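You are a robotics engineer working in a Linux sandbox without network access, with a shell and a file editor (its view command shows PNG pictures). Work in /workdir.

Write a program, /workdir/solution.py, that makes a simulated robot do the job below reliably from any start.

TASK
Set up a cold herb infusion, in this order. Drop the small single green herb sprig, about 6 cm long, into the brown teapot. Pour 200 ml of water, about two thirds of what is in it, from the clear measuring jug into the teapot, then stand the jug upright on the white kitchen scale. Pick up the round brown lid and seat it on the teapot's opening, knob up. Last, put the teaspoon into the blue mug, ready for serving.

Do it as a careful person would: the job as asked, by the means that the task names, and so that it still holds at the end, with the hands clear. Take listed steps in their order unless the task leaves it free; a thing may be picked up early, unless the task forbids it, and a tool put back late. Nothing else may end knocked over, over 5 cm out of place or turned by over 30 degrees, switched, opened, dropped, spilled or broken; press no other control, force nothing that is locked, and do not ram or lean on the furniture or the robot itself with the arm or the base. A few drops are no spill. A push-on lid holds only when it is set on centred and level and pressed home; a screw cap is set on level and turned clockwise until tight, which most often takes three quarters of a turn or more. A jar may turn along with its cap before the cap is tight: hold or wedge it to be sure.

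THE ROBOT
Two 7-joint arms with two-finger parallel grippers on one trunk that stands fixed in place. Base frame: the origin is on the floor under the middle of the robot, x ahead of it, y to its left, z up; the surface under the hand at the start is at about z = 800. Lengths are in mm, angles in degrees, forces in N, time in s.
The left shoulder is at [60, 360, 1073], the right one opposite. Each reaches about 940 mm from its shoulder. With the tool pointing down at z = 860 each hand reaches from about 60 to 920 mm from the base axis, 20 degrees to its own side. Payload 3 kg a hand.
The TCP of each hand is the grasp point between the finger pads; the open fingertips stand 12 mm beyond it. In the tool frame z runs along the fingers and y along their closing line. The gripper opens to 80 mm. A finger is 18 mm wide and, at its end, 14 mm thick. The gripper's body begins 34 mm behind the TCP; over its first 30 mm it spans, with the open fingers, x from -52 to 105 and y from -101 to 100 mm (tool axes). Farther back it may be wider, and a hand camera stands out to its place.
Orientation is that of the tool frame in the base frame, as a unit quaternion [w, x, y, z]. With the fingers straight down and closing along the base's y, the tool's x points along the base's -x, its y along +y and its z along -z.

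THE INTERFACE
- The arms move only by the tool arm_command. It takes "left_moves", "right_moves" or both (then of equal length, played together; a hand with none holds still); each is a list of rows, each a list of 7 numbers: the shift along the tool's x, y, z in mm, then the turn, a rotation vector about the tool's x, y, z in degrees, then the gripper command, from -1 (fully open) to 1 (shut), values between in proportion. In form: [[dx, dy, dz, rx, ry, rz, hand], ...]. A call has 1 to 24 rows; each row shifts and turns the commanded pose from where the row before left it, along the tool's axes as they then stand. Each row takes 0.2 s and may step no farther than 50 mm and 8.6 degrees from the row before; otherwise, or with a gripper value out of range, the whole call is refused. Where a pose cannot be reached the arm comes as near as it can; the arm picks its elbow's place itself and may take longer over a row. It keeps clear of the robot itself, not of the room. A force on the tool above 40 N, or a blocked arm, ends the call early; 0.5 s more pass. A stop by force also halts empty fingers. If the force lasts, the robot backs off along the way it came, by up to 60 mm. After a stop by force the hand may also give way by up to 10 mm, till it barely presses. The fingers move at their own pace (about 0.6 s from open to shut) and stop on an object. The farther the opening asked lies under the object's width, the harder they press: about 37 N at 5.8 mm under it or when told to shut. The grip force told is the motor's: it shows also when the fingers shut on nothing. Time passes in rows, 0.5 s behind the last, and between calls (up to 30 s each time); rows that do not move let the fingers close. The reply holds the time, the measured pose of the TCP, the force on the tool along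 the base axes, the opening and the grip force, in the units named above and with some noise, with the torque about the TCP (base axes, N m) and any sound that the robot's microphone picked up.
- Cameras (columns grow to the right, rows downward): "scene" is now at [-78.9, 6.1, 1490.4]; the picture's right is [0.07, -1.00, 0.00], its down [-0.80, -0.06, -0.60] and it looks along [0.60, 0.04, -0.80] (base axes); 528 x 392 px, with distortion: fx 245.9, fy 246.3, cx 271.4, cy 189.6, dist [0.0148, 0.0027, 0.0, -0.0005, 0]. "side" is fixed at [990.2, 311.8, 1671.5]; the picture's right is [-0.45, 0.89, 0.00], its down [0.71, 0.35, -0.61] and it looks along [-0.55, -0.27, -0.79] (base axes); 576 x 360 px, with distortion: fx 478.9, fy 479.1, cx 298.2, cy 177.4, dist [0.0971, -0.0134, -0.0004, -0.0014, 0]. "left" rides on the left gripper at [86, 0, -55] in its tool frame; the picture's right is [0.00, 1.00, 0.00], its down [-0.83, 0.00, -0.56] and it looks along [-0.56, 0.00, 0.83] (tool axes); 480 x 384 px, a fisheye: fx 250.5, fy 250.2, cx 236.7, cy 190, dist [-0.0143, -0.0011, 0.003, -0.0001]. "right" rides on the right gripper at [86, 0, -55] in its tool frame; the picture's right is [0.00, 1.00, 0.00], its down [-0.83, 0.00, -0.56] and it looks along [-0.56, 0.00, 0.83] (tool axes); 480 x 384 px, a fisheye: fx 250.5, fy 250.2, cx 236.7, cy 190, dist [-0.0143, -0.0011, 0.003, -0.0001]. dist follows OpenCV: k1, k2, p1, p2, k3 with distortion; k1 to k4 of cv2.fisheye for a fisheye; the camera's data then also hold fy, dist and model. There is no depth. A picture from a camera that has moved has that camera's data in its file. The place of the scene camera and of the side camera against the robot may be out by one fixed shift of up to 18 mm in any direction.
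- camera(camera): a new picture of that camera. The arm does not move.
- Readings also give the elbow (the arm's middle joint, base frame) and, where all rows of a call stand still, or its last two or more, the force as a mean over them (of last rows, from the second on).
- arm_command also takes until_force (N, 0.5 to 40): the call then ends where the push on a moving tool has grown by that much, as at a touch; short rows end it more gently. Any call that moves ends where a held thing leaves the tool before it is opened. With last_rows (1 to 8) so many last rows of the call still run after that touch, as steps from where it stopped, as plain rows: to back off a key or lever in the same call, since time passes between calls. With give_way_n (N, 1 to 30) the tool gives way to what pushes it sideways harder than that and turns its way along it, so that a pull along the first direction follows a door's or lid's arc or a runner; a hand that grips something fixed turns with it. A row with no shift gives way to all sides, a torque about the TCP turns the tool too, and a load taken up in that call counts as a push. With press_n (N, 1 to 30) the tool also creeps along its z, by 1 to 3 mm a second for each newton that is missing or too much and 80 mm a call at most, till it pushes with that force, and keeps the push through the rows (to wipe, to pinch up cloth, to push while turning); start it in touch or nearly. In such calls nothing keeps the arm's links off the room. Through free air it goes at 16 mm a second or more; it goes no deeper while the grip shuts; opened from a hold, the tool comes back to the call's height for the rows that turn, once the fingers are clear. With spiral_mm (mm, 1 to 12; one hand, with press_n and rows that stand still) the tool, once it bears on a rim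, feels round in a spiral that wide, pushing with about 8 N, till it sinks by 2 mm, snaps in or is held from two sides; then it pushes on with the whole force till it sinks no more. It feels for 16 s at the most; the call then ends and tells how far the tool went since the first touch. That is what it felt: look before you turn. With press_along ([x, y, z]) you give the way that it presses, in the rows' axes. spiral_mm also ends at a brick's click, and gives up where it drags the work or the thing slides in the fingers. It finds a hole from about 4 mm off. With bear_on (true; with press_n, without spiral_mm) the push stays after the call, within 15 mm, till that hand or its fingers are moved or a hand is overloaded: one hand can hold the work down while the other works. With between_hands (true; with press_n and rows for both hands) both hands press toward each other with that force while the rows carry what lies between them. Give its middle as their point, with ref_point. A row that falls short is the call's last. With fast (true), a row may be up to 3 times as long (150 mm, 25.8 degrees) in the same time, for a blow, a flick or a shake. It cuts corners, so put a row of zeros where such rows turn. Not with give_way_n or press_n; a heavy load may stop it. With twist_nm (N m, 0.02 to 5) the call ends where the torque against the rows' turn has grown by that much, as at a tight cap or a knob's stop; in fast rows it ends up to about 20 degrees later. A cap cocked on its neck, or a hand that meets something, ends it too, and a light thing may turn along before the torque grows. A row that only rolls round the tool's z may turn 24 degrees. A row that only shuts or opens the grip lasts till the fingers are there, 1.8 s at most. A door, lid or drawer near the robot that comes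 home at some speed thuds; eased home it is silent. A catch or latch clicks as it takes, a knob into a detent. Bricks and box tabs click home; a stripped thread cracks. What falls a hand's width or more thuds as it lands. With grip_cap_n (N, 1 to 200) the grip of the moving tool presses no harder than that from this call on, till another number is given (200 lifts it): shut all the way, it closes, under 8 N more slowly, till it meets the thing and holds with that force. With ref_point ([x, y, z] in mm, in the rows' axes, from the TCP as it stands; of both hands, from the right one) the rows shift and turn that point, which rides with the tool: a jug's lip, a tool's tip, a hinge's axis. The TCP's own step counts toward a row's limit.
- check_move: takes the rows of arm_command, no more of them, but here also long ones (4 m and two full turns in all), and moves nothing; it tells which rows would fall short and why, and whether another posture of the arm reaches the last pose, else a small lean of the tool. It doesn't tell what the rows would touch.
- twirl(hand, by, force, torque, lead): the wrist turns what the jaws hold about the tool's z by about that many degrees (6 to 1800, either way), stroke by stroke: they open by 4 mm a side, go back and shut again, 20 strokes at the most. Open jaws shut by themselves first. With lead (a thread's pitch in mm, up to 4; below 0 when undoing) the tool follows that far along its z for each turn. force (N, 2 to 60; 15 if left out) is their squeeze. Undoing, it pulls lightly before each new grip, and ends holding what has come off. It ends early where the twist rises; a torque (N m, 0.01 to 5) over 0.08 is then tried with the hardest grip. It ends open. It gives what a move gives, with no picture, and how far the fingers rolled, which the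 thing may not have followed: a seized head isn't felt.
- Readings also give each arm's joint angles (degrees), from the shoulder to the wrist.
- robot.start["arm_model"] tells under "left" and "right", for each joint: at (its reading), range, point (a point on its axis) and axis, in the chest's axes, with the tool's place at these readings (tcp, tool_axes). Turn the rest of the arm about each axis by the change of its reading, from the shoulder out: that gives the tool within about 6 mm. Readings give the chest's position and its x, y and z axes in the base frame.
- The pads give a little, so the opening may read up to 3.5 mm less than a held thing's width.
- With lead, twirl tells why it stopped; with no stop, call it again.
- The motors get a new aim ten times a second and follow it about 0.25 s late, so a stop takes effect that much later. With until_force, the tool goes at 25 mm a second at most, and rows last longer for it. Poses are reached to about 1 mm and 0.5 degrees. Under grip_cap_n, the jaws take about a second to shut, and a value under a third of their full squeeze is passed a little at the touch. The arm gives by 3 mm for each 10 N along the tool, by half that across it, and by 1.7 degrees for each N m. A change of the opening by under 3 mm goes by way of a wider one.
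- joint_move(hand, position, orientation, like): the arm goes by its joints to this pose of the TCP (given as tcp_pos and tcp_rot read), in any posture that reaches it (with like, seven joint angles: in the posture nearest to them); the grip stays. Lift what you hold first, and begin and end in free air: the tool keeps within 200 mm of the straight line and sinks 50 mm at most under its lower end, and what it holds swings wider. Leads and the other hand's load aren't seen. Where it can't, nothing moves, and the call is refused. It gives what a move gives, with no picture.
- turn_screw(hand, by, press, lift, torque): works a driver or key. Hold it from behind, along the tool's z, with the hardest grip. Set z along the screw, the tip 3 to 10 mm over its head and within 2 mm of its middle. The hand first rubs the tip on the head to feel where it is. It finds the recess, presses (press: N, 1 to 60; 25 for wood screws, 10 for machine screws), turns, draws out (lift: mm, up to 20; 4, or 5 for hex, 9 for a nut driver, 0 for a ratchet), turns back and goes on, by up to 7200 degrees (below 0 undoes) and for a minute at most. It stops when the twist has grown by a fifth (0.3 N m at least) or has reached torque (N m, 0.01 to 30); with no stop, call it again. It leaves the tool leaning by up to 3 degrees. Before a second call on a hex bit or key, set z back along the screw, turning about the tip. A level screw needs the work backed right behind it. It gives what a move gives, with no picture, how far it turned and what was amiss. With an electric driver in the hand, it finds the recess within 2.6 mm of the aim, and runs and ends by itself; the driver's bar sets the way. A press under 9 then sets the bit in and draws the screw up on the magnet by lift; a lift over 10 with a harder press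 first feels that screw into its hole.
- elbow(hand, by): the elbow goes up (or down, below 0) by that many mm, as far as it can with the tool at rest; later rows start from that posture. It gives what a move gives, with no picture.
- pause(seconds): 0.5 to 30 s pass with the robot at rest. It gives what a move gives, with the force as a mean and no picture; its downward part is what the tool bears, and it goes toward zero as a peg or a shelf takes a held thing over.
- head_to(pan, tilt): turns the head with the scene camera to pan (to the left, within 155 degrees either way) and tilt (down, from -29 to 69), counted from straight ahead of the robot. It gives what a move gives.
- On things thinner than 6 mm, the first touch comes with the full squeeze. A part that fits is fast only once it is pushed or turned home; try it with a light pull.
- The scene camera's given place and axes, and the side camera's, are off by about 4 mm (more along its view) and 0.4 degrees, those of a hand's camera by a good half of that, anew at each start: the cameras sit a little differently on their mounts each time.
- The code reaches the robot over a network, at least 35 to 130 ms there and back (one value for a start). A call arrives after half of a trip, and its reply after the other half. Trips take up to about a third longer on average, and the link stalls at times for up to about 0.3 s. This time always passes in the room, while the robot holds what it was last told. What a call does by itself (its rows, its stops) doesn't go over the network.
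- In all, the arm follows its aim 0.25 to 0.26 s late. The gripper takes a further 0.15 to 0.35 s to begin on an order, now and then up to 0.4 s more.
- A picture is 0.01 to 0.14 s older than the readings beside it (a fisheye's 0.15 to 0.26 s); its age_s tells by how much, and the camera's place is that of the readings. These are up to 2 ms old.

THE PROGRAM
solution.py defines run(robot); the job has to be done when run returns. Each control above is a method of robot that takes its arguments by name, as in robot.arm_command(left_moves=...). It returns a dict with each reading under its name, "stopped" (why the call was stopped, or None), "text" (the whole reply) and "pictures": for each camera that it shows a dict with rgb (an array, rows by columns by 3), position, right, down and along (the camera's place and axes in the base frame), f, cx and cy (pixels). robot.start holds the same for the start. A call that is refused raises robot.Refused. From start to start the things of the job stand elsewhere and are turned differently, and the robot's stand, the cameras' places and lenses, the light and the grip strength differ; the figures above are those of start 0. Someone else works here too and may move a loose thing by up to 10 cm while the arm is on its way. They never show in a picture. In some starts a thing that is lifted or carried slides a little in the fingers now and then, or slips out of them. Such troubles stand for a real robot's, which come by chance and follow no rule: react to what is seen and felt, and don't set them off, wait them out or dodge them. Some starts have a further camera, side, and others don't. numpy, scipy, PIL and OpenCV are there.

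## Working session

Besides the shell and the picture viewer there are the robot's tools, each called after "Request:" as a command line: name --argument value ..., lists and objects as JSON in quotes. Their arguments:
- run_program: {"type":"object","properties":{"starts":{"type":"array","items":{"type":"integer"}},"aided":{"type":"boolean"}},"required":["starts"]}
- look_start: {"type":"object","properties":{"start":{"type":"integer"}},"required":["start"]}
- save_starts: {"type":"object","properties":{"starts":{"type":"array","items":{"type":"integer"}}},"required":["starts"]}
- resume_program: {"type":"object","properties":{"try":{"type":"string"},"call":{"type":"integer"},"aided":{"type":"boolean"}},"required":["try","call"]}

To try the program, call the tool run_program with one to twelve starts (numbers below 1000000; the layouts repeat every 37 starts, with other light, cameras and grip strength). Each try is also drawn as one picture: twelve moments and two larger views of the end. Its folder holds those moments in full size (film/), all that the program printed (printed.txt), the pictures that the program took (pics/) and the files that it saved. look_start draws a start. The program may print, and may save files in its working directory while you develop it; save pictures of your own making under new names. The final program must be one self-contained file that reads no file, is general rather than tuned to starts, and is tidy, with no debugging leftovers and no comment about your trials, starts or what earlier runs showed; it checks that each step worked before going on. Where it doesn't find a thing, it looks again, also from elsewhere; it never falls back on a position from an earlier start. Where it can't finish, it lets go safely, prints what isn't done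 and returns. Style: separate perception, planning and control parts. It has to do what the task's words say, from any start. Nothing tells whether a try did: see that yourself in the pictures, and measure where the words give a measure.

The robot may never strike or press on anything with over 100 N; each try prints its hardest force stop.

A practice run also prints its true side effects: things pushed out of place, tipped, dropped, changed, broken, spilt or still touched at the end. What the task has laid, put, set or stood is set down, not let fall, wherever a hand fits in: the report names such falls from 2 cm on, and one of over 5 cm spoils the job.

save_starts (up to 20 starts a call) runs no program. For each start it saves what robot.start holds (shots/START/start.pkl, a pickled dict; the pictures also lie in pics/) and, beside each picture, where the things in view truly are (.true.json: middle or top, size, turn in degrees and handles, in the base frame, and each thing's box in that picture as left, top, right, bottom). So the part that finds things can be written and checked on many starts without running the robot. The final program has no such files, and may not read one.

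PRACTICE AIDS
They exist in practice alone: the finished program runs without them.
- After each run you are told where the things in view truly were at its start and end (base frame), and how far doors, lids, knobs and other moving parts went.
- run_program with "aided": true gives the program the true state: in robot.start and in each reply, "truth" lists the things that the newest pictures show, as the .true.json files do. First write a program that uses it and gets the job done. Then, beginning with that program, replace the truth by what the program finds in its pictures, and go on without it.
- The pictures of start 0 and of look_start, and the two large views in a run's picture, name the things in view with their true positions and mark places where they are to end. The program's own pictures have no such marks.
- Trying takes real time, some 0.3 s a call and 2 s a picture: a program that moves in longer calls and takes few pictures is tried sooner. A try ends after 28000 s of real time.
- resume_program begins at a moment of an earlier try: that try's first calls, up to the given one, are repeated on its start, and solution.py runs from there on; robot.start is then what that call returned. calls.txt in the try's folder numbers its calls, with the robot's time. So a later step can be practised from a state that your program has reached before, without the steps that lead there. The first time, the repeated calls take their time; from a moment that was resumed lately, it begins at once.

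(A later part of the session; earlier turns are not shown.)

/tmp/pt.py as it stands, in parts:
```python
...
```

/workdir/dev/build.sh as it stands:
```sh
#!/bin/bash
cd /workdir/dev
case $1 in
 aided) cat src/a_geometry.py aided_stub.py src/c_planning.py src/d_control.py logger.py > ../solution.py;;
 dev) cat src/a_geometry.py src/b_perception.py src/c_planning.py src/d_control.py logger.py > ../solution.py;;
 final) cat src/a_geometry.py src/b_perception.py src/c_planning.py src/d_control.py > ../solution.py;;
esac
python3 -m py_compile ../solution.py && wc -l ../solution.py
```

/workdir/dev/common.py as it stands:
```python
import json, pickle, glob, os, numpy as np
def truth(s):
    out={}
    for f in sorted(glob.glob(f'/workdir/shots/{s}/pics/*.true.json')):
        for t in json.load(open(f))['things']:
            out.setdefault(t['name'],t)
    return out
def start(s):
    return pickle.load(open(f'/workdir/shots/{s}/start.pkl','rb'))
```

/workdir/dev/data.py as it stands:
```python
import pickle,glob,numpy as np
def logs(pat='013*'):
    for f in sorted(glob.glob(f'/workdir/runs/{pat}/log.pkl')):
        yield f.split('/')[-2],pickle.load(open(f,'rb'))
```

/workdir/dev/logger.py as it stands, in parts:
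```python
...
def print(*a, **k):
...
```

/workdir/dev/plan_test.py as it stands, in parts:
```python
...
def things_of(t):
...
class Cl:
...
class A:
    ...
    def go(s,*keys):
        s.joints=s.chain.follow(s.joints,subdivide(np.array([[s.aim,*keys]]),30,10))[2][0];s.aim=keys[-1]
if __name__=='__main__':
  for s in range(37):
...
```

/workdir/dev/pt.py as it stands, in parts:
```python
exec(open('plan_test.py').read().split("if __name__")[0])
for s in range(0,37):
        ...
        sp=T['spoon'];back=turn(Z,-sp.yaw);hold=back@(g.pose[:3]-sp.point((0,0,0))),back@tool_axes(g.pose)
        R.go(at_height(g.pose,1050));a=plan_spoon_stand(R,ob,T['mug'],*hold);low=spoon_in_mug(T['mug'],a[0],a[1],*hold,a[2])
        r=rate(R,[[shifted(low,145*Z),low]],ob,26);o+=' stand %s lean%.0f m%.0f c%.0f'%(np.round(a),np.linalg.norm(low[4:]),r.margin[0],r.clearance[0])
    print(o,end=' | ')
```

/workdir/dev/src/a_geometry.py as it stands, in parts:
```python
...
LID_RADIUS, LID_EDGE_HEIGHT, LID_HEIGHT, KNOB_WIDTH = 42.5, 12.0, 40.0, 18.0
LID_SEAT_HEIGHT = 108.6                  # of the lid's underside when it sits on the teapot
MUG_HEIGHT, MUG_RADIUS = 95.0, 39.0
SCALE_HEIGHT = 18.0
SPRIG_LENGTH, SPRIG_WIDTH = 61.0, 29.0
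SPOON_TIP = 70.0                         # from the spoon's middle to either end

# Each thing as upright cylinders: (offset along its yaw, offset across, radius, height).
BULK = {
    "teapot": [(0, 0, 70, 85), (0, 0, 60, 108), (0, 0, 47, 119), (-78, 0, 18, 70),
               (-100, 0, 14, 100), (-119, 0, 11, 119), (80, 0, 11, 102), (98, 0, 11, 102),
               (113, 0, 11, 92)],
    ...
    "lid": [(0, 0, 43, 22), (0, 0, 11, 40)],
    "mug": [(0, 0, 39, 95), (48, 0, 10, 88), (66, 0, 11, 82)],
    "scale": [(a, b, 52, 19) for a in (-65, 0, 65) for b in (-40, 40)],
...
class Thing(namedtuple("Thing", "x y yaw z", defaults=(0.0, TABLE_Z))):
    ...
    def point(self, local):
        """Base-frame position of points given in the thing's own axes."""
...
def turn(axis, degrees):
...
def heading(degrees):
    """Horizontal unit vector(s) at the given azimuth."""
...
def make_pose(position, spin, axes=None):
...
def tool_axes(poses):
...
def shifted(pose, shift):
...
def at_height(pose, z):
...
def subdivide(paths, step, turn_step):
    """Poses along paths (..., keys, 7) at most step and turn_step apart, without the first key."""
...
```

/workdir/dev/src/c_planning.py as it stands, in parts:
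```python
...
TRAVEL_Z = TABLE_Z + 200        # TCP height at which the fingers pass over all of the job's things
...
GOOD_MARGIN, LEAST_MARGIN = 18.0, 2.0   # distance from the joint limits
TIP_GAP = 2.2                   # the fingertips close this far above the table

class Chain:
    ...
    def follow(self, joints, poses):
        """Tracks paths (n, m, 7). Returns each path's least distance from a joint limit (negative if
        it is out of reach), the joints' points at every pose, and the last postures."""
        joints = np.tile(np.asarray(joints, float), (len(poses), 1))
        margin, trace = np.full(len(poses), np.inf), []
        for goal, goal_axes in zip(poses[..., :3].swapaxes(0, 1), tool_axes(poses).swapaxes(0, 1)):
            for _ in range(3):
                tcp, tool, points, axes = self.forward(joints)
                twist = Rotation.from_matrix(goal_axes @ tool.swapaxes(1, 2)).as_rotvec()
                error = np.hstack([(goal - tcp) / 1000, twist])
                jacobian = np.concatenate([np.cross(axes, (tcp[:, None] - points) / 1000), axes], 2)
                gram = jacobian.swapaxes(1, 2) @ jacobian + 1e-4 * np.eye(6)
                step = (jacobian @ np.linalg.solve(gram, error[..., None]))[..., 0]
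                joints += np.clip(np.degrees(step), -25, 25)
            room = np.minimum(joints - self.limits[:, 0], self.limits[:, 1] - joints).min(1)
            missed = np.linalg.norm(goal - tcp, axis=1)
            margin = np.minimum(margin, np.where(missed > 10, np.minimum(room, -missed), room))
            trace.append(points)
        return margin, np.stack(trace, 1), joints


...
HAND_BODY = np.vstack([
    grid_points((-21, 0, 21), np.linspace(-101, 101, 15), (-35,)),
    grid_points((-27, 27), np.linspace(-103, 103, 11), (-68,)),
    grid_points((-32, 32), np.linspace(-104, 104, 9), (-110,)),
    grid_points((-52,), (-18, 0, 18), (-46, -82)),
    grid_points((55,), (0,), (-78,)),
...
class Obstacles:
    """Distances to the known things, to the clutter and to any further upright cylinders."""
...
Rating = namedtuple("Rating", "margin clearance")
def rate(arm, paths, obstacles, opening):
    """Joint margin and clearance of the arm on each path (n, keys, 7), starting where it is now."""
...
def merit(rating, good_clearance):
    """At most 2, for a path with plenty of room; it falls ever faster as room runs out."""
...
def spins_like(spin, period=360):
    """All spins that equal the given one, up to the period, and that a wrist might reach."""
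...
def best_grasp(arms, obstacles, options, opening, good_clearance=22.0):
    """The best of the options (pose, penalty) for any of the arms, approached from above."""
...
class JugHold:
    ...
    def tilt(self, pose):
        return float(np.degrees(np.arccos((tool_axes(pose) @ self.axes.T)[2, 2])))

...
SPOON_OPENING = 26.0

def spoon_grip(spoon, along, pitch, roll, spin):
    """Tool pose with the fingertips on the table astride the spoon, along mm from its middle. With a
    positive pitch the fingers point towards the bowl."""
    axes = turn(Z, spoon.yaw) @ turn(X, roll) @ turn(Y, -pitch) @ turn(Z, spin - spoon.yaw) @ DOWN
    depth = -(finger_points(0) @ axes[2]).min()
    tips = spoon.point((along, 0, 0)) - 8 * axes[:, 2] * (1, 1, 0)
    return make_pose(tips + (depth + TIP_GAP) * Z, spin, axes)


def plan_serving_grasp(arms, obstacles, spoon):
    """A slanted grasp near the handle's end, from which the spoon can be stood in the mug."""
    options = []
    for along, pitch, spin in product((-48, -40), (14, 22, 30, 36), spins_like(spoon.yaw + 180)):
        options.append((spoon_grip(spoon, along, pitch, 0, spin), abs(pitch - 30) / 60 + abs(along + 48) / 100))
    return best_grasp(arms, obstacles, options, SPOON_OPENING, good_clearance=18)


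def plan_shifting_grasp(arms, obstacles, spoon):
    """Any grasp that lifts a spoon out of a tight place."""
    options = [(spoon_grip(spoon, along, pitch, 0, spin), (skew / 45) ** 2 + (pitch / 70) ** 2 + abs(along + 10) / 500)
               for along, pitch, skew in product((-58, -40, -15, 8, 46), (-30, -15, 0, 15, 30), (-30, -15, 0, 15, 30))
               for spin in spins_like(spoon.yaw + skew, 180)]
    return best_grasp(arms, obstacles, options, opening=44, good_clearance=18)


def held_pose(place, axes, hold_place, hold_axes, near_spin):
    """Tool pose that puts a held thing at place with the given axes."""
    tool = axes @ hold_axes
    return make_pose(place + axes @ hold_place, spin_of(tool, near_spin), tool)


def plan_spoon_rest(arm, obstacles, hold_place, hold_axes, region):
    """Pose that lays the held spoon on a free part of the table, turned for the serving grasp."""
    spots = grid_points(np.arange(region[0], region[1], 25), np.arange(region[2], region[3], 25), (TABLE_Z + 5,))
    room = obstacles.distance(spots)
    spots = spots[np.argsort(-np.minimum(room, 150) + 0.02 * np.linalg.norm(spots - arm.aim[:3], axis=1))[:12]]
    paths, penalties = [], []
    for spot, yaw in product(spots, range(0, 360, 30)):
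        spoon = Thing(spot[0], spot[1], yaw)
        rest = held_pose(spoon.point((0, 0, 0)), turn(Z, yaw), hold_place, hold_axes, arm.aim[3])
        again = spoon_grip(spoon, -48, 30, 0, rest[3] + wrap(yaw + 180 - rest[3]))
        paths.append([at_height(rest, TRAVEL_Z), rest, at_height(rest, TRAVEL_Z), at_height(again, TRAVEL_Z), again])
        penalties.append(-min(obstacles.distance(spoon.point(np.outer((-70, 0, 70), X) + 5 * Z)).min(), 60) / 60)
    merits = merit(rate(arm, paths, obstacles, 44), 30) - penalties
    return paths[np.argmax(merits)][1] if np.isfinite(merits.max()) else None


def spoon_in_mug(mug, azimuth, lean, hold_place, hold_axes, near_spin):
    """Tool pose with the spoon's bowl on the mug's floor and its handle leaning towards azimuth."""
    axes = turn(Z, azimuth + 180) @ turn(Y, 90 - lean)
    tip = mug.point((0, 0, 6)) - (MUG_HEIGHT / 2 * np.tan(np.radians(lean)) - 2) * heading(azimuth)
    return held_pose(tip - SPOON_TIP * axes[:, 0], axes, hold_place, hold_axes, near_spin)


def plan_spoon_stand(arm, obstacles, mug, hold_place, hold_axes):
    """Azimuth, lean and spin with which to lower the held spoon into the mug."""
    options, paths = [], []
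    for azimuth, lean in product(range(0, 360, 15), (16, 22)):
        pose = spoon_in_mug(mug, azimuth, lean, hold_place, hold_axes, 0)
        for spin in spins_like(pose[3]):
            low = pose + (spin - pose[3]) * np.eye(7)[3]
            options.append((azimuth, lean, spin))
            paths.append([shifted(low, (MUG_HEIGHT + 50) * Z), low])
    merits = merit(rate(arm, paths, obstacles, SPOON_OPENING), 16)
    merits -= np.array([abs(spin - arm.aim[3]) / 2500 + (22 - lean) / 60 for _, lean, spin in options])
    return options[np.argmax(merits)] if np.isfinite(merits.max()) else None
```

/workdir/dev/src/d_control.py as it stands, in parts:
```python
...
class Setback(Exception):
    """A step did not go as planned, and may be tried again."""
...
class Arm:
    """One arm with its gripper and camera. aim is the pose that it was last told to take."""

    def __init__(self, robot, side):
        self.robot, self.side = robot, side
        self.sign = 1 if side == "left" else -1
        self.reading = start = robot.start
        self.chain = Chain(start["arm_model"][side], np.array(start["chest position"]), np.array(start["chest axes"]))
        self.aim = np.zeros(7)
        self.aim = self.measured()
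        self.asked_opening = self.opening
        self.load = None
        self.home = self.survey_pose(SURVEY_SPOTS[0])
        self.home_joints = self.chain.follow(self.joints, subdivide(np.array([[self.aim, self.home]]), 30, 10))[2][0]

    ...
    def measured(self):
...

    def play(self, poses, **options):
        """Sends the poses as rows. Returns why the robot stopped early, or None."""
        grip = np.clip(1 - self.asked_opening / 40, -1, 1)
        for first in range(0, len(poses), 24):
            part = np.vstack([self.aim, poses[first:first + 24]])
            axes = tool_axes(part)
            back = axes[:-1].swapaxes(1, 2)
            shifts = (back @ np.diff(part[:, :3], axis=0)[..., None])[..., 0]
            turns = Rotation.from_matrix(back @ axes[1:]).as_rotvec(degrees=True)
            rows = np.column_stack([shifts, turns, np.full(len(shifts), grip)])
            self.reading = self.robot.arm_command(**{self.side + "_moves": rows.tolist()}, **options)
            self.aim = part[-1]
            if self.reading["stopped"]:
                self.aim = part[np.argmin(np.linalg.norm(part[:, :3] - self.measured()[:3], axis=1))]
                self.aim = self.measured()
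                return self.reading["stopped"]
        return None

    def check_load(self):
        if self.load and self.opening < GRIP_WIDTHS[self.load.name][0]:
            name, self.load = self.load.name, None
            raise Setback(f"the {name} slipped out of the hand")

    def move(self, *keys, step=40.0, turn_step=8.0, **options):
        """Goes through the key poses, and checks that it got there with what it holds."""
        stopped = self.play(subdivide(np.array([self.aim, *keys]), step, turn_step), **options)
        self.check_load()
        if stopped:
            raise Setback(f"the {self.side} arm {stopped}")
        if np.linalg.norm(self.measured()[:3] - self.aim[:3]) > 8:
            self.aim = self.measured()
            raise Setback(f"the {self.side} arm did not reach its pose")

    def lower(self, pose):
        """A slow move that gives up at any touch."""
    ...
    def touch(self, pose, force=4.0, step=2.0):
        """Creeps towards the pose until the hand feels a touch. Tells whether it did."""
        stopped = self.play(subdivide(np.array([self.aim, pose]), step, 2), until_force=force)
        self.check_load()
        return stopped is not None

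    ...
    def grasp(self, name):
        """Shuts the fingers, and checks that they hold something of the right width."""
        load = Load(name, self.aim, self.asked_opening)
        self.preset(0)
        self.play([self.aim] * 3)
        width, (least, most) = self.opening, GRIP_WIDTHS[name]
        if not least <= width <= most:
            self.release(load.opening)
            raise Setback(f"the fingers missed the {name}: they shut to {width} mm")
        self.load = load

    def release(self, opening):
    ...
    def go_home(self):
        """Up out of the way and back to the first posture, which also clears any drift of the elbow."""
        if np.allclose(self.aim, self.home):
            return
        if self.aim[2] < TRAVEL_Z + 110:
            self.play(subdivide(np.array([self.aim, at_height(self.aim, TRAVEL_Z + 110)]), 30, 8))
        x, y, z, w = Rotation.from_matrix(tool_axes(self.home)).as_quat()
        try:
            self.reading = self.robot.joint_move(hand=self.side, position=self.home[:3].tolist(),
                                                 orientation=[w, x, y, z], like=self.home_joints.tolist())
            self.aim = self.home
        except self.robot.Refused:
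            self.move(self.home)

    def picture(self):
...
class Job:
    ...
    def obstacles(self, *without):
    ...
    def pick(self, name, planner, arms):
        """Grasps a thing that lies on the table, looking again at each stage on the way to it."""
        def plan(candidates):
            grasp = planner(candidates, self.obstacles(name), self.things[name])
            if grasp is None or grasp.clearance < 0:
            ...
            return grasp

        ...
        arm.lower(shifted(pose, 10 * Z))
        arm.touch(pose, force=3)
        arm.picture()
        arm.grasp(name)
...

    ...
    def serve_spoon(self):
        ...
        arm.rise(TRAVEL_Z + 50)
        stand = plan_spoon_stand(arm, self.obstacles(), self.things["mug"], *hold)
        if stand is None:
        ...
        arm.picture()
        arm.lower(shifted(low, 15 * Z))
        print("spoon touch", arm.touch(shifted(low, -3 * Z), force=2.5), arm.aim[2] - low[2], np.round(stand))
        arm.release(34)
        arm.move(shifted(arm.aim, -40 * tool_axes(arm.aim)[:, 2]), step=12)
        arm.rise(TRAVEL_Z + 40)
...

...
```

View /workdir/dev/v.png

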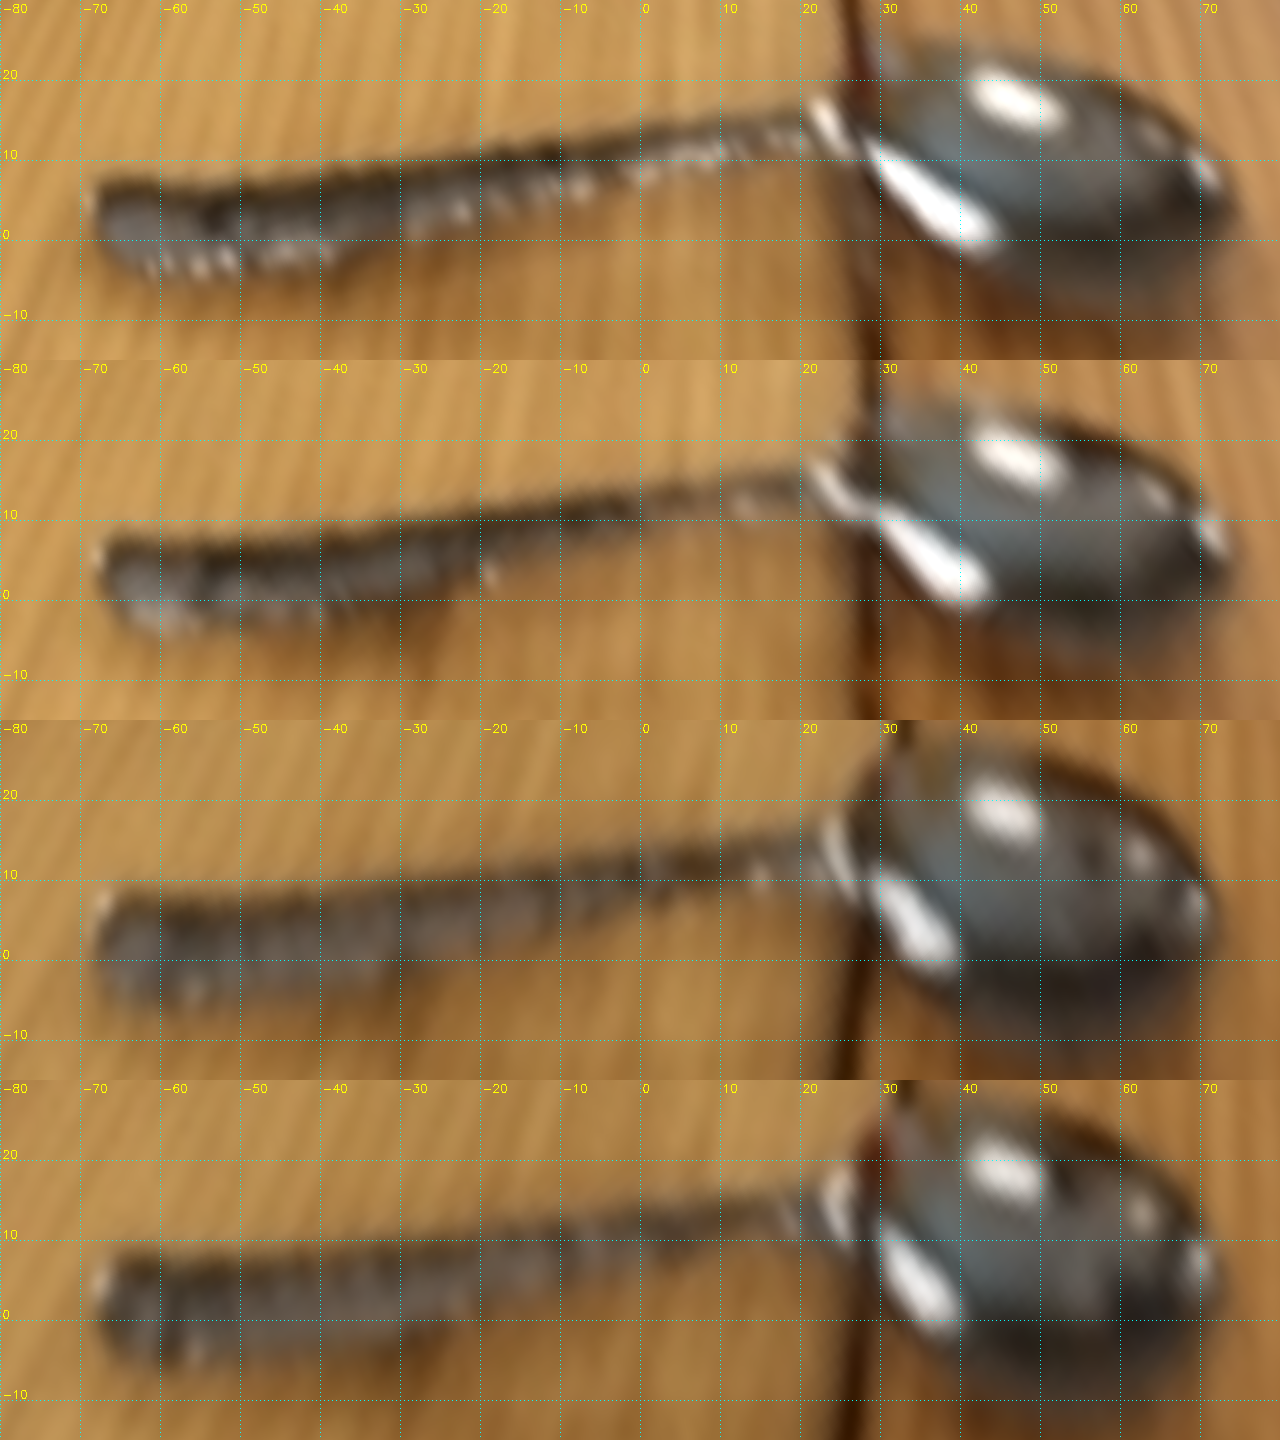

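```bash
cd /workdir/dev
python3 - <<'EOF'
p='src/a_geometry.py';s=open(p).read()
s=s.replace('''SPOON_TIP = 70.0                         # from the spoon's middle to either end
''','''SPOON_TIP = 70.0                         # from the spoon's middle to either end
# Along the spoon: distance from its middle, half width and height.
SPOON_PROFILE = np.array([(-68, 2.5, 2.5), (-62, 4.3, 2), (-50, 4, 2), (-30, 3.3, 5), (0, 2.2, 10), (20, 2, 13),
                          (25, 5, 12), (31, 10.5, 11), (40, 14, 10), (50, 14.3, 9), (60, 11.5, 8), (67, 6.5, 7),
                          (70, 1, 6.5)])
''')
s=s.replace('''    "mug": [(0, 0, 39, 95), (48, 0, 10, 88), (66, 0, 11, 82)],''','''    "mug": [(*(37 * heading(a)[:2]), 3, 95) for a in range(0, 360, 10)] + [(0, 0, 39, 50), (48, 0, 10, 88), (66, 0, 11, 82)],''') if False else s
open(p,'w').write(s)
p='src/c_planning.py';s=open(p).read()
s=s.replace('''    return make_pose(tips + (depth + TIP_GAP) * Z, spin, axes)''','''    gap = np.clip(np.interp(along - 5, *SPOON_PROFILE[:, ::2].T) - 4, -1, TIP_GAP)
    return make_pose(tips + (depth + gap) * Z, spin, axes)''')
s=s.replace('''def spoon_grip(spoon, along, pitch, roll, spin):
    """Tool pose with the fingertips on the table astride the spoon, along mm from its middle. With a
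    positive pitch the fingers point towards the bowl."""
    axes = turn(Z, spoon.yaw) @ turn(X, roll) @ turn(Y, -pitch)''','''def spoon_grip(spoon, along, pitch, spin):
    """Tool pose with the fingertips astride the spoon, along mm from its middle. With a positive pitch
    the fingers point towards the bowl."""
    axes = turn(Z, spoon.yaw) @ turn(Y, -pitch)''')
a=s.index("def plan_serving_grasp");b=s.index("def held_pose")
s=s[:a]+'''def plan_serving_grasp(arms, obstacles, spoon):
    """A slanted grasp of the handle, from which the spoon can be stood in the mug."""
    options = [(spoon_grip(spoon, along, pitch, spin), abs(pitch - 30) / 50 + abs(along + 15) / 50)
               for along, (pitch, facing) in product((-22, -15), ((14, 180), (22, 180), (30, 180), (36, 180), (14, 0), (20, 0)))
               for spin in spins_like(spoon.yaw + facing)]
    return best_grasp(arms, obstacles, options, SPOON_OPENING, good_clearance=18)


def plan_shifting_grasp(arms, obstacles, spoon):
    """Any grasp that lifts a spoon out of a tight place."""
    options = [(spoon_grip(spoon, along, pitch, spin), (skew / 45) ** 2 + (pitch / 70) ** 2 + (along / 60) ** 2)
               for along, pitch, skew in product((-55, -35, -15, 0, 12, 46), (-30, -15, 0, 15, 30), (-30, -15, 0, 15, 30))
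               for spin in spins_like(spoon.yaw + skew, 180)]
    return best_grasp(arms, obstacles, options, opening=44, good_clearance=18)


'''+s[b:]
s=s.replace("spoon_grip(spoon, -48, 30, 0,","spoon_grip(spoon, -15, 30,")
s=s.replace("tip = mug.point((0, 0, 6)) -","tip = mug.point((0, 0, MUG_FLOOR + 4)) -")
a=s.index("def plan_spoon_stand")
s=s[:a]+'''def plan_spoon_stand(arm, obstacles, mug, hold_place, hold_axes):
    """Azimuth, lean and spin with which to lower the held spoon into the mug."""
    options, paths = [], []
    for azimuth, lean in product(range(0, 360, 15), (15, 22)):
        pose = spoon_in_mug(mug, azimuth, lean, hold_place, hold_axes, 0)
        for spin in spins_like(pose[3]):
            low = pose + (spin - pose[3]) * np.eye(7)[3]
            options.append((azimuth, lean, spin))
            paths.append([shifted(low, (MUG_HEIGHT + 50) * Z), low])
    margin, clearance = rate(arm, paths, obstacles, SPOON_OPENING)
    # The fingers reach into the mug, but the rest of the hand has to stay clear of it.
    over_mug = Obstacles({"mug": mug}, obstacles.clutter).clearance(np.array(paths), HAND_BODY)
    clearance = np.minimum(clearance, 2 * over_mug)
    merits = merit(Rating(margin, clearance), 24)
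    merits -= np.array([abs(spin - arm.aim[3]) / 2500 + (22 - lean) / 60 for _, lean, spin in options])
    best = np.argmax(merits)
    return options[best] if clearance[best] > 0 and np.isfinite(merits[best]) else None
'''
s=s.replace("np.arccos((tool_axes(pose) @ self.axes.T)[2, 2])","np.arccos(min(1, (tool_axes(pose) @ self.axes.T)[2, 2]))")
open(p,'w').write(s)
p='src/a_geometry.py';s=open(p).read()
s=s.replace("MUG_HEIGHT, MUG_RADIUS = 95.0, 39.0","MUG_HEIGHT, MUG_RADIUS, MUG_FLOOR = 95.0, 39.0, 6.0").replace("LID_SEAT_HEIGHT = 108.6 ","LID_SEAT_HEIGHT = 109.5 ")
open(p,'w').write(s)
p='src/d_control.py';s=open(p).read()
s=s.replace('''        arm.touch(pose, force=3)
        arm.picture()''','''        if arm.touch(pose, force=3, step=1):
            arm.move(shifted(arm.aim, 0.6 * Z))
        arm.picture()''')
s=s.replace("plan_spoon_stand(arm, self.obstacles(), self.things","plan_spoon_stand(arm, self.obstacles(\"mug\"), self.things")
s=s.replace("arm.touch(shifted(low, -3 * Z), force=2.5)","arm.touch(low, force=2.5)").replace("arm.lower(shifted(low, 15 * Z))","arm.lower(shifted(low, 25 * Z))")
s=s.replace("        arm.release(34)\n        arm.move(shifted(arm.aim, -40 * tool_axes(arm.aim)[:, 2]), step=12)","        arm.release(15)\n        arm.move(shifted(arm.aim, -45 * tool_axes(arm.aim)[:, 2]), step=8)")
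open(p,'w').write(s)
s=open('pt.py').read().replace("plan_spoon_stand(R,ob,","plan_spoon_stand(R,Obstacles(T,cl,['mug','spoon']),").replace("],ob,26)","],Obstacles(T,cl,['mug','spoon']),26)")
open('pt.py','w').write(s)
EOF
python3 pt.py; ./build.sh aided; grep -n "did not reach" -B3 -A3 ../runs/013_start2/out.txt; python3 - <<'EOF'
import pickle
for n,m,c,r,t in pickle.load(open('/workdir/runs/013_start2/trace.pkl','rb')):
    if 180<n<200: print(n,m,r['left_tcp_pos'],r['right_tcp_pos'],r['left_joint angles'], [k for k in r if 'short' in k or 'keep' in k])
EOF
```

```text
0 c17 stand [75. 22. 75.] lean38 m21 c89 | 1 c47 stand [90. 22. 90.] lean38 m32 c40 | 2 c12 stand [30. 22. 30.] lean46 m-16 c-inf | 3 c18 stand [60. 22. 60.] lean38 m27 c120 | 4 c62 stand [15. 22. 15.] lean38 m-10 c-inf | 5 c10 stand [150.  22. 150.] lean38 m52 c41 | 6 c19 stand [75. 22. 75.] lean54 m17 c76 | 7 c17 stand [180.  22. 180.] lean32 m26 c51 | 8 c25 stand [15. 22. 15.] lean38 m27 c64 | 9 c5 | 10 c62 stand [ 0. 22.  0.] lean38 m11 c23 | 11 c69 stand [120.  22. 120.] lean54 m21 c31 | 12 c80 stand [270.  22.  90.] lean54 m34 c54 | 13 c62 stand [105.  22. 105.] lean38 m39 c47 | 14 c9 stand [45. 22. 45.] lean54 m18 c63 | 15 c3 | 16 c12 stand [90. 22. 90.] lean54 m21 c76 | 17 c-27 | 18 c51 stand [45. 22. 45.] lean38 m39 c51 | 19 c0 | 20 c42 stand [45. 22. 45.] lean38 m18 c104 | 21 c24 stand [30. 22. 30.] lean38 m23 c76 | 22 c37 stand [105.  22. 105.] lean38 m35 c36 | 23 c19 stand [105.  22. 105.] lean38 m28 c41 | 24 c8 | 25 c14 stand [45. 22. 45.] lean54 m29 c17 | 26 c6 | 27 c8 | 28 c-3 | 29 c12 stand [225.  22.  45.] lean48 m33 c71 | 30 c53 stand [30. 22. 30.] lean38 m29 c58 | 31 c25 stand [165.  22. 165.] lean38 m29 c80 | 32 c1 | 33 c51 stand [180.  22. 180.] lean54 m17 c66 | 34 c48 stand [15. 22.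 15.] lean32 m17 c82 | 35 c-5 | 36 none | 1026 ../solution.py
13-spoon tilt 4
14-Setback: the fingers missed the spoon: they shut to 0.3 mm.
15-Setback: the fingers missed the spoon: they shut to 0.0 mm.
16:Setback: the left arm did not reach its pose.
17-Setback: the fingers missed the spoon: they shut to 0.0 mm.
18-Stopping: the fingers missed the spoon: they shut to 0.0 mm. Not done: the teaspoon is not in the mug.
182 arm_command [509.5, 402.8, 1157.1] [646.0, -170.0, 1161.2] [-3.9, -9.1, -0.8, 113.8, -1.5, 91.2, -4.6] []
184 arm_command [509.7, 402.6, 1156.9] [507.9, -396.0, 1162.2] [-3.9, -9.1, -0.8, 113.8, -1.5, 91.3, -4.6] []
185 arm_command [509.1, 402.5, 1157.3] [467.0, -316.6, 1014.8] [-3.9, -9.1, -0.8, 113.8, -1.5, 91.3, -4.6] []
187 arm_command [509.1, 402.7, 1157.4] [484.2, -328.3, 981.0] [-3.9, -9.1, -0.8, 113.8, -1.5, 91.3, -4.6] []
188 arm_command [509.2, 402.6, 1157.3] [483.4, -328.9, 877.1] [-3.9, -9.1, -0.8, 113.8, -1.5, 91.3, -4.6] []
190 arm_command [509.2, 402.6, 1157.3] [484.8, -327.8, 829.5] [-3.9, -9.1, -0.8, 113.8, -1.5, 91.3, -4.6] []
191 arm_command [509.3, 402.6, 1157.3] [485.6, -329.5, 817.1] [-3.9, -9.1, -0.8, 113.8, -1.5, 91.3, -4.6] []
193 arm_command [509.3, 402.6, 1157.3] [485.8, -329.5, 817.7] [-3.9, -9.1, -0.8, 113.8, -1.5, 91.3, -4.6] []
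194 arm_command [509.3, 402.6, 1157.2] [485.8, -329.5, 817.7] [-3.9, -9.1, -0.8, 113.8, -1.5, 91.3, -4.6] []
195 arm_command [509.5, 402.5, 1157.2] [483.8, -330.2, 1111.6] [-3.9, -9.1, -0.8, 113.8, -1.5, 91.3, -4.6] []
196 joint_move [509.2, 402.4, 1157.2] [507.1, -400.0, 1162.4] [-3.9, -9.1, -0.8, 113.8, -1.5, 91.3, -4.6] []
197 arm_command [508.5, 403.8, 1157.2] [506.8, -399.8, 1162.5] [-3.9, -9.3, -0.9, 114.0, -1.6, 91.2, -4.7] []
199 arm_command [651.9, 168.7, 1156.3] [507.4, -399.5, 1162.1] [9.2, 23.8, 9.6, 71.4, 1.1, 100.3, 18.5] []
```

```bash
cd /workdir/dev; cat > pt2.py <<'EOF'
exec(open('plan_test.py').read().split("if __name__")[0])
np.set_printoptions(precision=0,suppress=True,linewidth=200)
for s in (2,4):
    st=start(s);T=things_of(truth(s));cl=Cl(T['scale']);R=A(st,'right');del T['lid'],T['sprig'],T['jug']
    ob=Obstacles(T,cl,['spoon']);g=plan_serving_grasp([R],ob,T['spoon'])
    sp=T['spoon'];back=turn(Z,-sp.yaw);hold=back@(g.pose[:3]-sp.point((0,0,0))),back@tool_axes(g.pose)
    R.go(at_height(g.pose,1050));a=plan_spoon_stand(R,Obstacles(T,cl,['mug','spoon']),T['mug'],*hold);low=spoon_in_mug(T['mug'],a[0],a[1],*hold,a[2])
    print(R.aim,R.joints,low)
    for st_ in ((60,20),(30,10),(10,3)):
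        m,_,j=R.chain.follow(R.joints,subdivide(np.array([[R.aim,shifted(low,145*Z),low]]),*st_));print(st_,m,j)
print(R.chain.limits.T)
EOF
python3 pt2.py
```

```text
[ 454. -293. 1050.   -6.    0.   22.   -0.] [ 10. -11.  -3. 132.   5.  81.  12.] [ 585. -172.  898.   30.   -0.  -46.   -0.]
(60, 20) [-16.] [[ 146.  -34. -123.  146.   20.  -34.  -46.]]
(30, 10) [-47.] [[  92.   36.  -68.  135.  131.   31. -112.]]
(10, 3) [25.] [[  76.   23.  -52.  133.  134.   22. -126.]]
[ 413. -238. 1050. -107.    0.   30.   -0.] [  1. -37.   9. 160.  44.  51.  89.] [ 615. -279.  899.   15.   -0.  -38.    0.]
(60, 20) [-10.] [[  27.   18.  -12.  126.  125.    3. -122.]]
(30, 10) [18.] [[  28.   18.  -13.  126.  125.    3. -122.]]
(10, 3) [15.] [[  29.   18.  -14.  127.  124.    3. -121.]]
[[-164.  -99. -164.   27. -164.  -33. -209.]
 [ 164.   99.  164.  174.  164.  179.  119.]]
```

```bash
cd /workdir/dev; python3 - <<'EOF'
p='src/c_planning.py';s=open(p).read()
s=s.replace('''        """Tracks paths (n, m, 7). Returns each path's least distance from a joint limit (negative if
        it is out of reach), the joints' points at every pose, and the last postures."""''','''        """Tracks paths (n, m, 7). Returns each path's least distance from a joint limit or a singular
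        posture (negative if it is out of reach), the joints' points at every pose, and the last postures."""''')
s=s.replace('''            missed = np.linalg.norm(goal - tcp, axis=1)
''','''            room = np.minimum(room, DEXTERITY_DEGREES * np.sqrt(np.linalg.det(gram)))
            missed = np.linalg.norm(goal - tcp, axis=1)
''')
s=s.replace('''TIP_GAP =''','''DEXTERITY_DEGREES = 500.0       # turns the arm's manipulability into such a distance
TIP_GAP =''')
open(p,'w').write(s)
p='src/d_control.py';s=open(p).read()
s=s.replace('''    """One arm with its gripper and camera. aim is the pose that it was last told to take."""''','''    """One arm with its gripper and camera. aim is the pose that it was last told to take, and anchor the
    best guess at the robot's own commanded pose, from which the next rows count."""''')
s=s.replace('''        self.aim = np.zeros(7)
        self.aim = self.measured()
''','''        self.aim = np.zeros(7)
        self.aim = self.anchor = self.measured()
''')
a=s.index("    def play(self");b=s.index("    def check_load")
s=s[:a]+'''    def play(self, poses, **options):
        """Sends the poses as rows. Returns why the robot stopped early, or None."""
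        grip = np.clip(1 - self.asked_opening / 40, -1, 1)
        path = np.vstack([self.anchor, poses])
        for first in range(0, len(poses), 24):
            part = path[first:first + 25]
            axes = tool_axes(part)
            back = axes[:-1].swapaxes(1, 2)
            shifts = (back @ np.diff(part[:, :3], axis=0)[..., None])[..., 0]
            turns = Rotation.from_matrix(back @ axes[1:]).as_rotvec(degrees=True)
            rows = np.column_stack([shifts, turns, np.full(len(shifts), grip)])
            self.reading = self.robot.arm_command(**{self.side + "_moves": rows.tolist()}, **options)
            self.aim = part[np.argmin(np.linalg.norm(part[::-1, :3] - self.measured()[:3], axis=1)) * -1 - 1]
            if self.reading["stopped"] or np.linalg.norm(self.measured()[:3] - part[-1, :3]) > 8:
                self.aim = self.anchor = self.measured()
                return self.reading["stopped"] or "fell short of its pose"
        self.aim = path[-1]
        self.anchor = (self.aim + self.measured()) / 2
        return None

    def path(self, keys, step, turn_step):
        return subdivide(np.array([self.anchor, *keys]), step, turn_step)

'''+s[b:]
s=s.replace('''        stopped = self.play(subdivide(np.array([self.aim, *keys]), step, turn_step), **options)
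        self.check_load()
        if stopped:
            raise Setback(f"the {self.side} arm {stopped}")
        if np.linalg.norm(self.measured()[:3] - self.aim[:3]) > 8:
            self.aim = self.measured()
            raise Setback(f"the {self.side} arm did not reach its pose")
''','''        stopped = self.play(self.path(keys, step, turn_step), **options)
        self.check_load()
        if stopped:
            raise Setback(f"the {self.side} arm {stopped}")
''')
s=s.replace("self.play(subdivide(np.array([self.aim, pose]), step, 2), until_force=force)","self.play(self.path([pose], step, 2), until_force=force)")
s=s.replace("self.play([self.aim] * 3)","self.play([self.anchor] * 3)")
s=s.replace("self.play(subdivide(np.array([self.aim, at_height(self.aim, TRAVEL_Z + 110)]), 30, 8))","self.play(self.path([at_height(self.aim, TRAVEL_Z + 110)], 30, 8))")
s=s.replace("            self.aim = self.home\n","            self.aim = self.anchor = self.home\n")
s=s.replace("            self.aim = part[np.argmin(np.linalg.norm(part[::-1, :3] - self.measured()[:3], axis=1)) * -1 - 1]\n","            self.aim = part[len(part) // 2]\n")
open(p,'w').write(s)
EOF
python3 pt.py; echo; timeout 500 python3 plan_test.py | cut -c1-125; ./build.sh aided
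```

```text
0 c17 stand [90. 22. 90.] lean38 m22 c62 | 1 c47 stand [90. 22. 90.] lean38 m29 c40 | 2 c12 stand [60. 22. 60.] lean46 m16 c87 | 3 c18 stand [60. 22. 60.] lean38 m19 c120 | 4 c62 stand [60. 22. 60.] lean38 m18 c84 | 5 c10 stand [150.  22. 150.] lean38 m37 c41 | 6 c19 stand [75. 22. 75.] lean54 m17 c76 | 7 c17 stand [180.  22. 180.] lean32 m23 c51 | 8 c25 stand [45. 22. 45.] lean38 m18 c51 | 9 c5 | 10 c62 stand [ 0. 22.  0.] lean38 m11 c23 | 11 c69 stand [120.  22. 120.] lean54 m21 c31 | 12 c80 stand [270.  22.  90.] lean54 m31 c54 | 13 c62 stand [105.  22. 105.] lean38 m36 c47 | 14 c9 stand [60. 22. 60.] lean54 m19 c67 | 15 c3 | 16 c12 stand [90. 22. 90.] lean54 m18 c76 | 17 c-27 | 18 c51 stand [60. 22. 60.] lean38 m22 c55 | 19 c0 | 20 c42 stand [75. 22. 75.] lean38 m15 c71 | 21 c24 stand [60. 22. 60.] lean38 m19 c36 | 22 c37 stand [105.  22. 105.] lean38 m33 c36 | 23 c19 stand [105.  22. 105.] lean38 m28 c41 | 24 c8 | 25 c14 stand [135.  22. 135.] lean54 m27 c28 | 26 c6 | 27 c8 | 28 c-3 | 29 c12 stand [225.  22.  45.] lean48 m31 c71 | 30 c53 stand [60. 22. 60.] lean38 m18 c75 | 31 c25 stand [165.  22. 165.] lean38 m26 c80 | 32 c1 | 33 c51 stand [180.  22. 180.] lean54 m17 c66 | 34 c48 stand [345.  22. -15.] lean32 m15 c89 | 35 c-5 | 36 none | 
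 0 sprig r    0 c 30 |pour -1 -1 gs  -31 ps  -36 dir  -98 m 33 c 30 |lid r c 25 |spoon 1.9 c 17 2s
 1 sprig r    0 c 22 |pour  1  1 gs  -62 ps  -36 dir   26 m 33 c 30 |lid r c 54 |spoon 1.9 c 47 2s
 2 sprig r    0 c 19 |pour -1  1 gs  -35 ps  -72 dir   46 m 28 c 30 |lid r c 60 |spoon 1.5 c 12 2s
 3 sprig l    0 c 30 |pour -1  1 gs   54 ps  -36 dir   82 m 22 c 26 |lid r c 26 |spoon 1.8 c 18 1s
 4 sprig l    0 c 41 |pour  1 -1 gs    5 ps -192 dir   50 m 29 c 30 |lid r c 36 |spoon 1.8 c 62 2s
 5 sprig r    0 c 29 |pour  1 -1 gs   36 ps   12 dir -106 m 17 c 30 |lid l c 22 |spoon 1.4 c 10 shift 1.7 c 17 3s
 6 sprig r  -30 c 24 |pour  1  1 gs   28 ps   24 dir   86 m 22 c 30 |lid l c 58 |spoon 1.5 c 19 2s
 7 sprig l    0 c 27 |pour -1  1 gs  -28 ps  -36 dir   82 m 22 c 30 |lid r c 58 |spoon 1.6 c 17 2s
 8 sprig l    0 c 27 |pour -1  1 gs   61 ps  -48 dir   70 m 19 c 28 |lid r c 26 |spoon 1.8 c 25 1s
 9 sprig r  -30 c 15 |pour  1  1 gs  -69 ps  -36 dir   26 m 14 c 30 |lid l c 30 |spoon 0.5 c  5 shift 1.3 c 23 2s
10 sprig l    0 c 31 |pour  1  1 gs  -55 ps  -36 dir   26 m 34 c 30 |lid l c 59 |spoon 1.5 c 62 2s
11 sprig r  -15 c 26 |pour  1  1 gs  -72 ps  -48 dir   14 m 23 c 30 |lid r c 71 |spoon 1.2 c 69 1s
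12 sprig l   15 c 15 |pour  1  1 gs  -48 ps  -24 dir   38 m 21 c 30 |lid r c 35 |spoon 1.3 c 80 1s
13 sprig l  -30 c 21 |pour -1  1 gs  -28 ps  -24 dir   94 m 28 c 30 |lid r c 59 |spoon 1.9 c 62 1s
14 sprig r    0 c 45 |pour  1  1 gs  -62 ps  -36 dir   26 m 34 c 30 |lid r c 59 |spoon 1.1 c  9 shift 1.9 c 35 2s
15 sprig l   15 c 24 |pour  1  1 gs  -75 ps  -36 dir   26 m 30 c 30 |lid r c 28 |spoon 0.3 c  3 shift 1.1 c 15 2s
16 sprig r  -15 c  5 |pour -1 -1 gs  -38 ps  -36 dir  -98 m 33 c 30 |lid r c 29 |spoon 1.3 c 12 1s
17 sprig r    0 c 69 |pour -1  1 gs   33 ps    0 dir  118 m 23 c 24 |lid l c 32 |spoon -11.1 c-27 shift 1.3 c 11 3s
18 sprig l   30 c 23 |pour -1  1 gs  -28 ps  -60 dir   58 m 27 c 30 |lid r c 58 |spoon 1.9 c 51 1s
19 sprig r    0 c 31 |pour -1  1 gs  -16 ps  -24 dir   94 m 28 c 30 |lid l c 24 |spoon -0.2 c  0 shift 1.4 c 15 3s
20 sprig l    0 c 51 |pour  1  1 gs  -74 ps  -36 dir   26 m 30 c 30 |lid r c 34 |spoon 1.7 c 42 1s
21 sprig r   30 c 22 |pour -1 -1 gs -111 ps  -72 dir -134 m 19 c 30 |lid l c 59 |spoon 1.9 c 24 1s
22 sprig r    0 c 46 |pour -1  1 gs   40 ps  -24 dir   94 m 28 c 28 |lid r c 33 |spoon 1.9 c 37 2s
23 sprig r    0 c 26 |pour -1  1 gs  -12 ps  -24 dir   94 m 28 c 30 |lid l c 56 |spoon 1.9 c 19 2s
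24 sprig r    0 c 58 |pour  1 -1 gs  -27 ps   12 dir -106 m 20 c 16 |lid r c 55 |spoon 0.9 c  8 shift 1.7 c 16 4s
25 sprig r    0 c 10 |pour -1  1 gs  -28 ps  -24 dir   94 m 27 c 30 |lid l c 44 |spoon 1.4 c 14 2s
26 sprig r    0 c 49 |pour -1  1 gs   47 ps    0 dir  118 m 16 c 30 |lid r c 58 |spoon 0.7 c  6 shift 1.8 c 20 4s
27 sprig r    0 c 41 |pour -1  1 gs   53 ps  -24 dir   94 m 24 c 30 |lid l c 52 |spoon 0.8 c  8 shift 1.8 c 30 4s
28 sprig l   45 c  9 |pour  1  1 gs   31 ps   24 dir   86 m 21 c 30 |lid r c 57 |spoon -1.1 c -3 shift 1.1 c 14 3s
29 sprig r    0 c 28 |pour  1 -1 gs  -45 ps    0 dir -118 m 37 c  5 |lid r c 34 |spoon 1.2 c 12 2s
30 sprig l    0 c 40 |pour  1  1 gs   50 ps  -36 dir   26 m 31 c 30 |lid l c 65 |spoon 1.9 c 53 2s
31 sprig l    0 c 20 |pour -1  1 gs  -33 ps  -36 dir   82 m 22 c 30 |lid r c 31 |spoon 1.8 c 25 2s
32 sprig l    0 c 36 |pour  1  1 gs  -72 ps  -36 dir   26 m 17 c 30 |lid r c 35 |spoon -0.3 c  1 shift 1.4 c 20 3s
33 sprig r    0 c 51 |pour -1  1 gs  -25 ps  -24 dir   94 m 28 c 30 |lid l c 19 |spoon 1.2 c 51 2s
34 sprig l  -30 c 16 |pour  1 -1 gs  -24 ps -192 dir   50 m 28 c 19 |lid l c 68 |spoon 1.6 c 48 2s
35 sprig l   15 c 32 |pour -1  1 gs   41 ps  -36 dir   82 m 22 c 30 |lid r c 54 |spoon -1.7 c -5 shift 1.8 c 18 4s
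36 sprig r    0 c 30 |pour  1  1 gs -167 ps -168 dir -106 m 25 c 30 |lid l c 24 |spoon none shift 1.8 c 21 3s
[(54, 339), (56, 296), (58, 255), (60, 216), (62, 180), (64, 146), (66, 116), (68, 88), (70, 63), (72, 42), (74, 25), (76, 12
1031 ../solution.py
```

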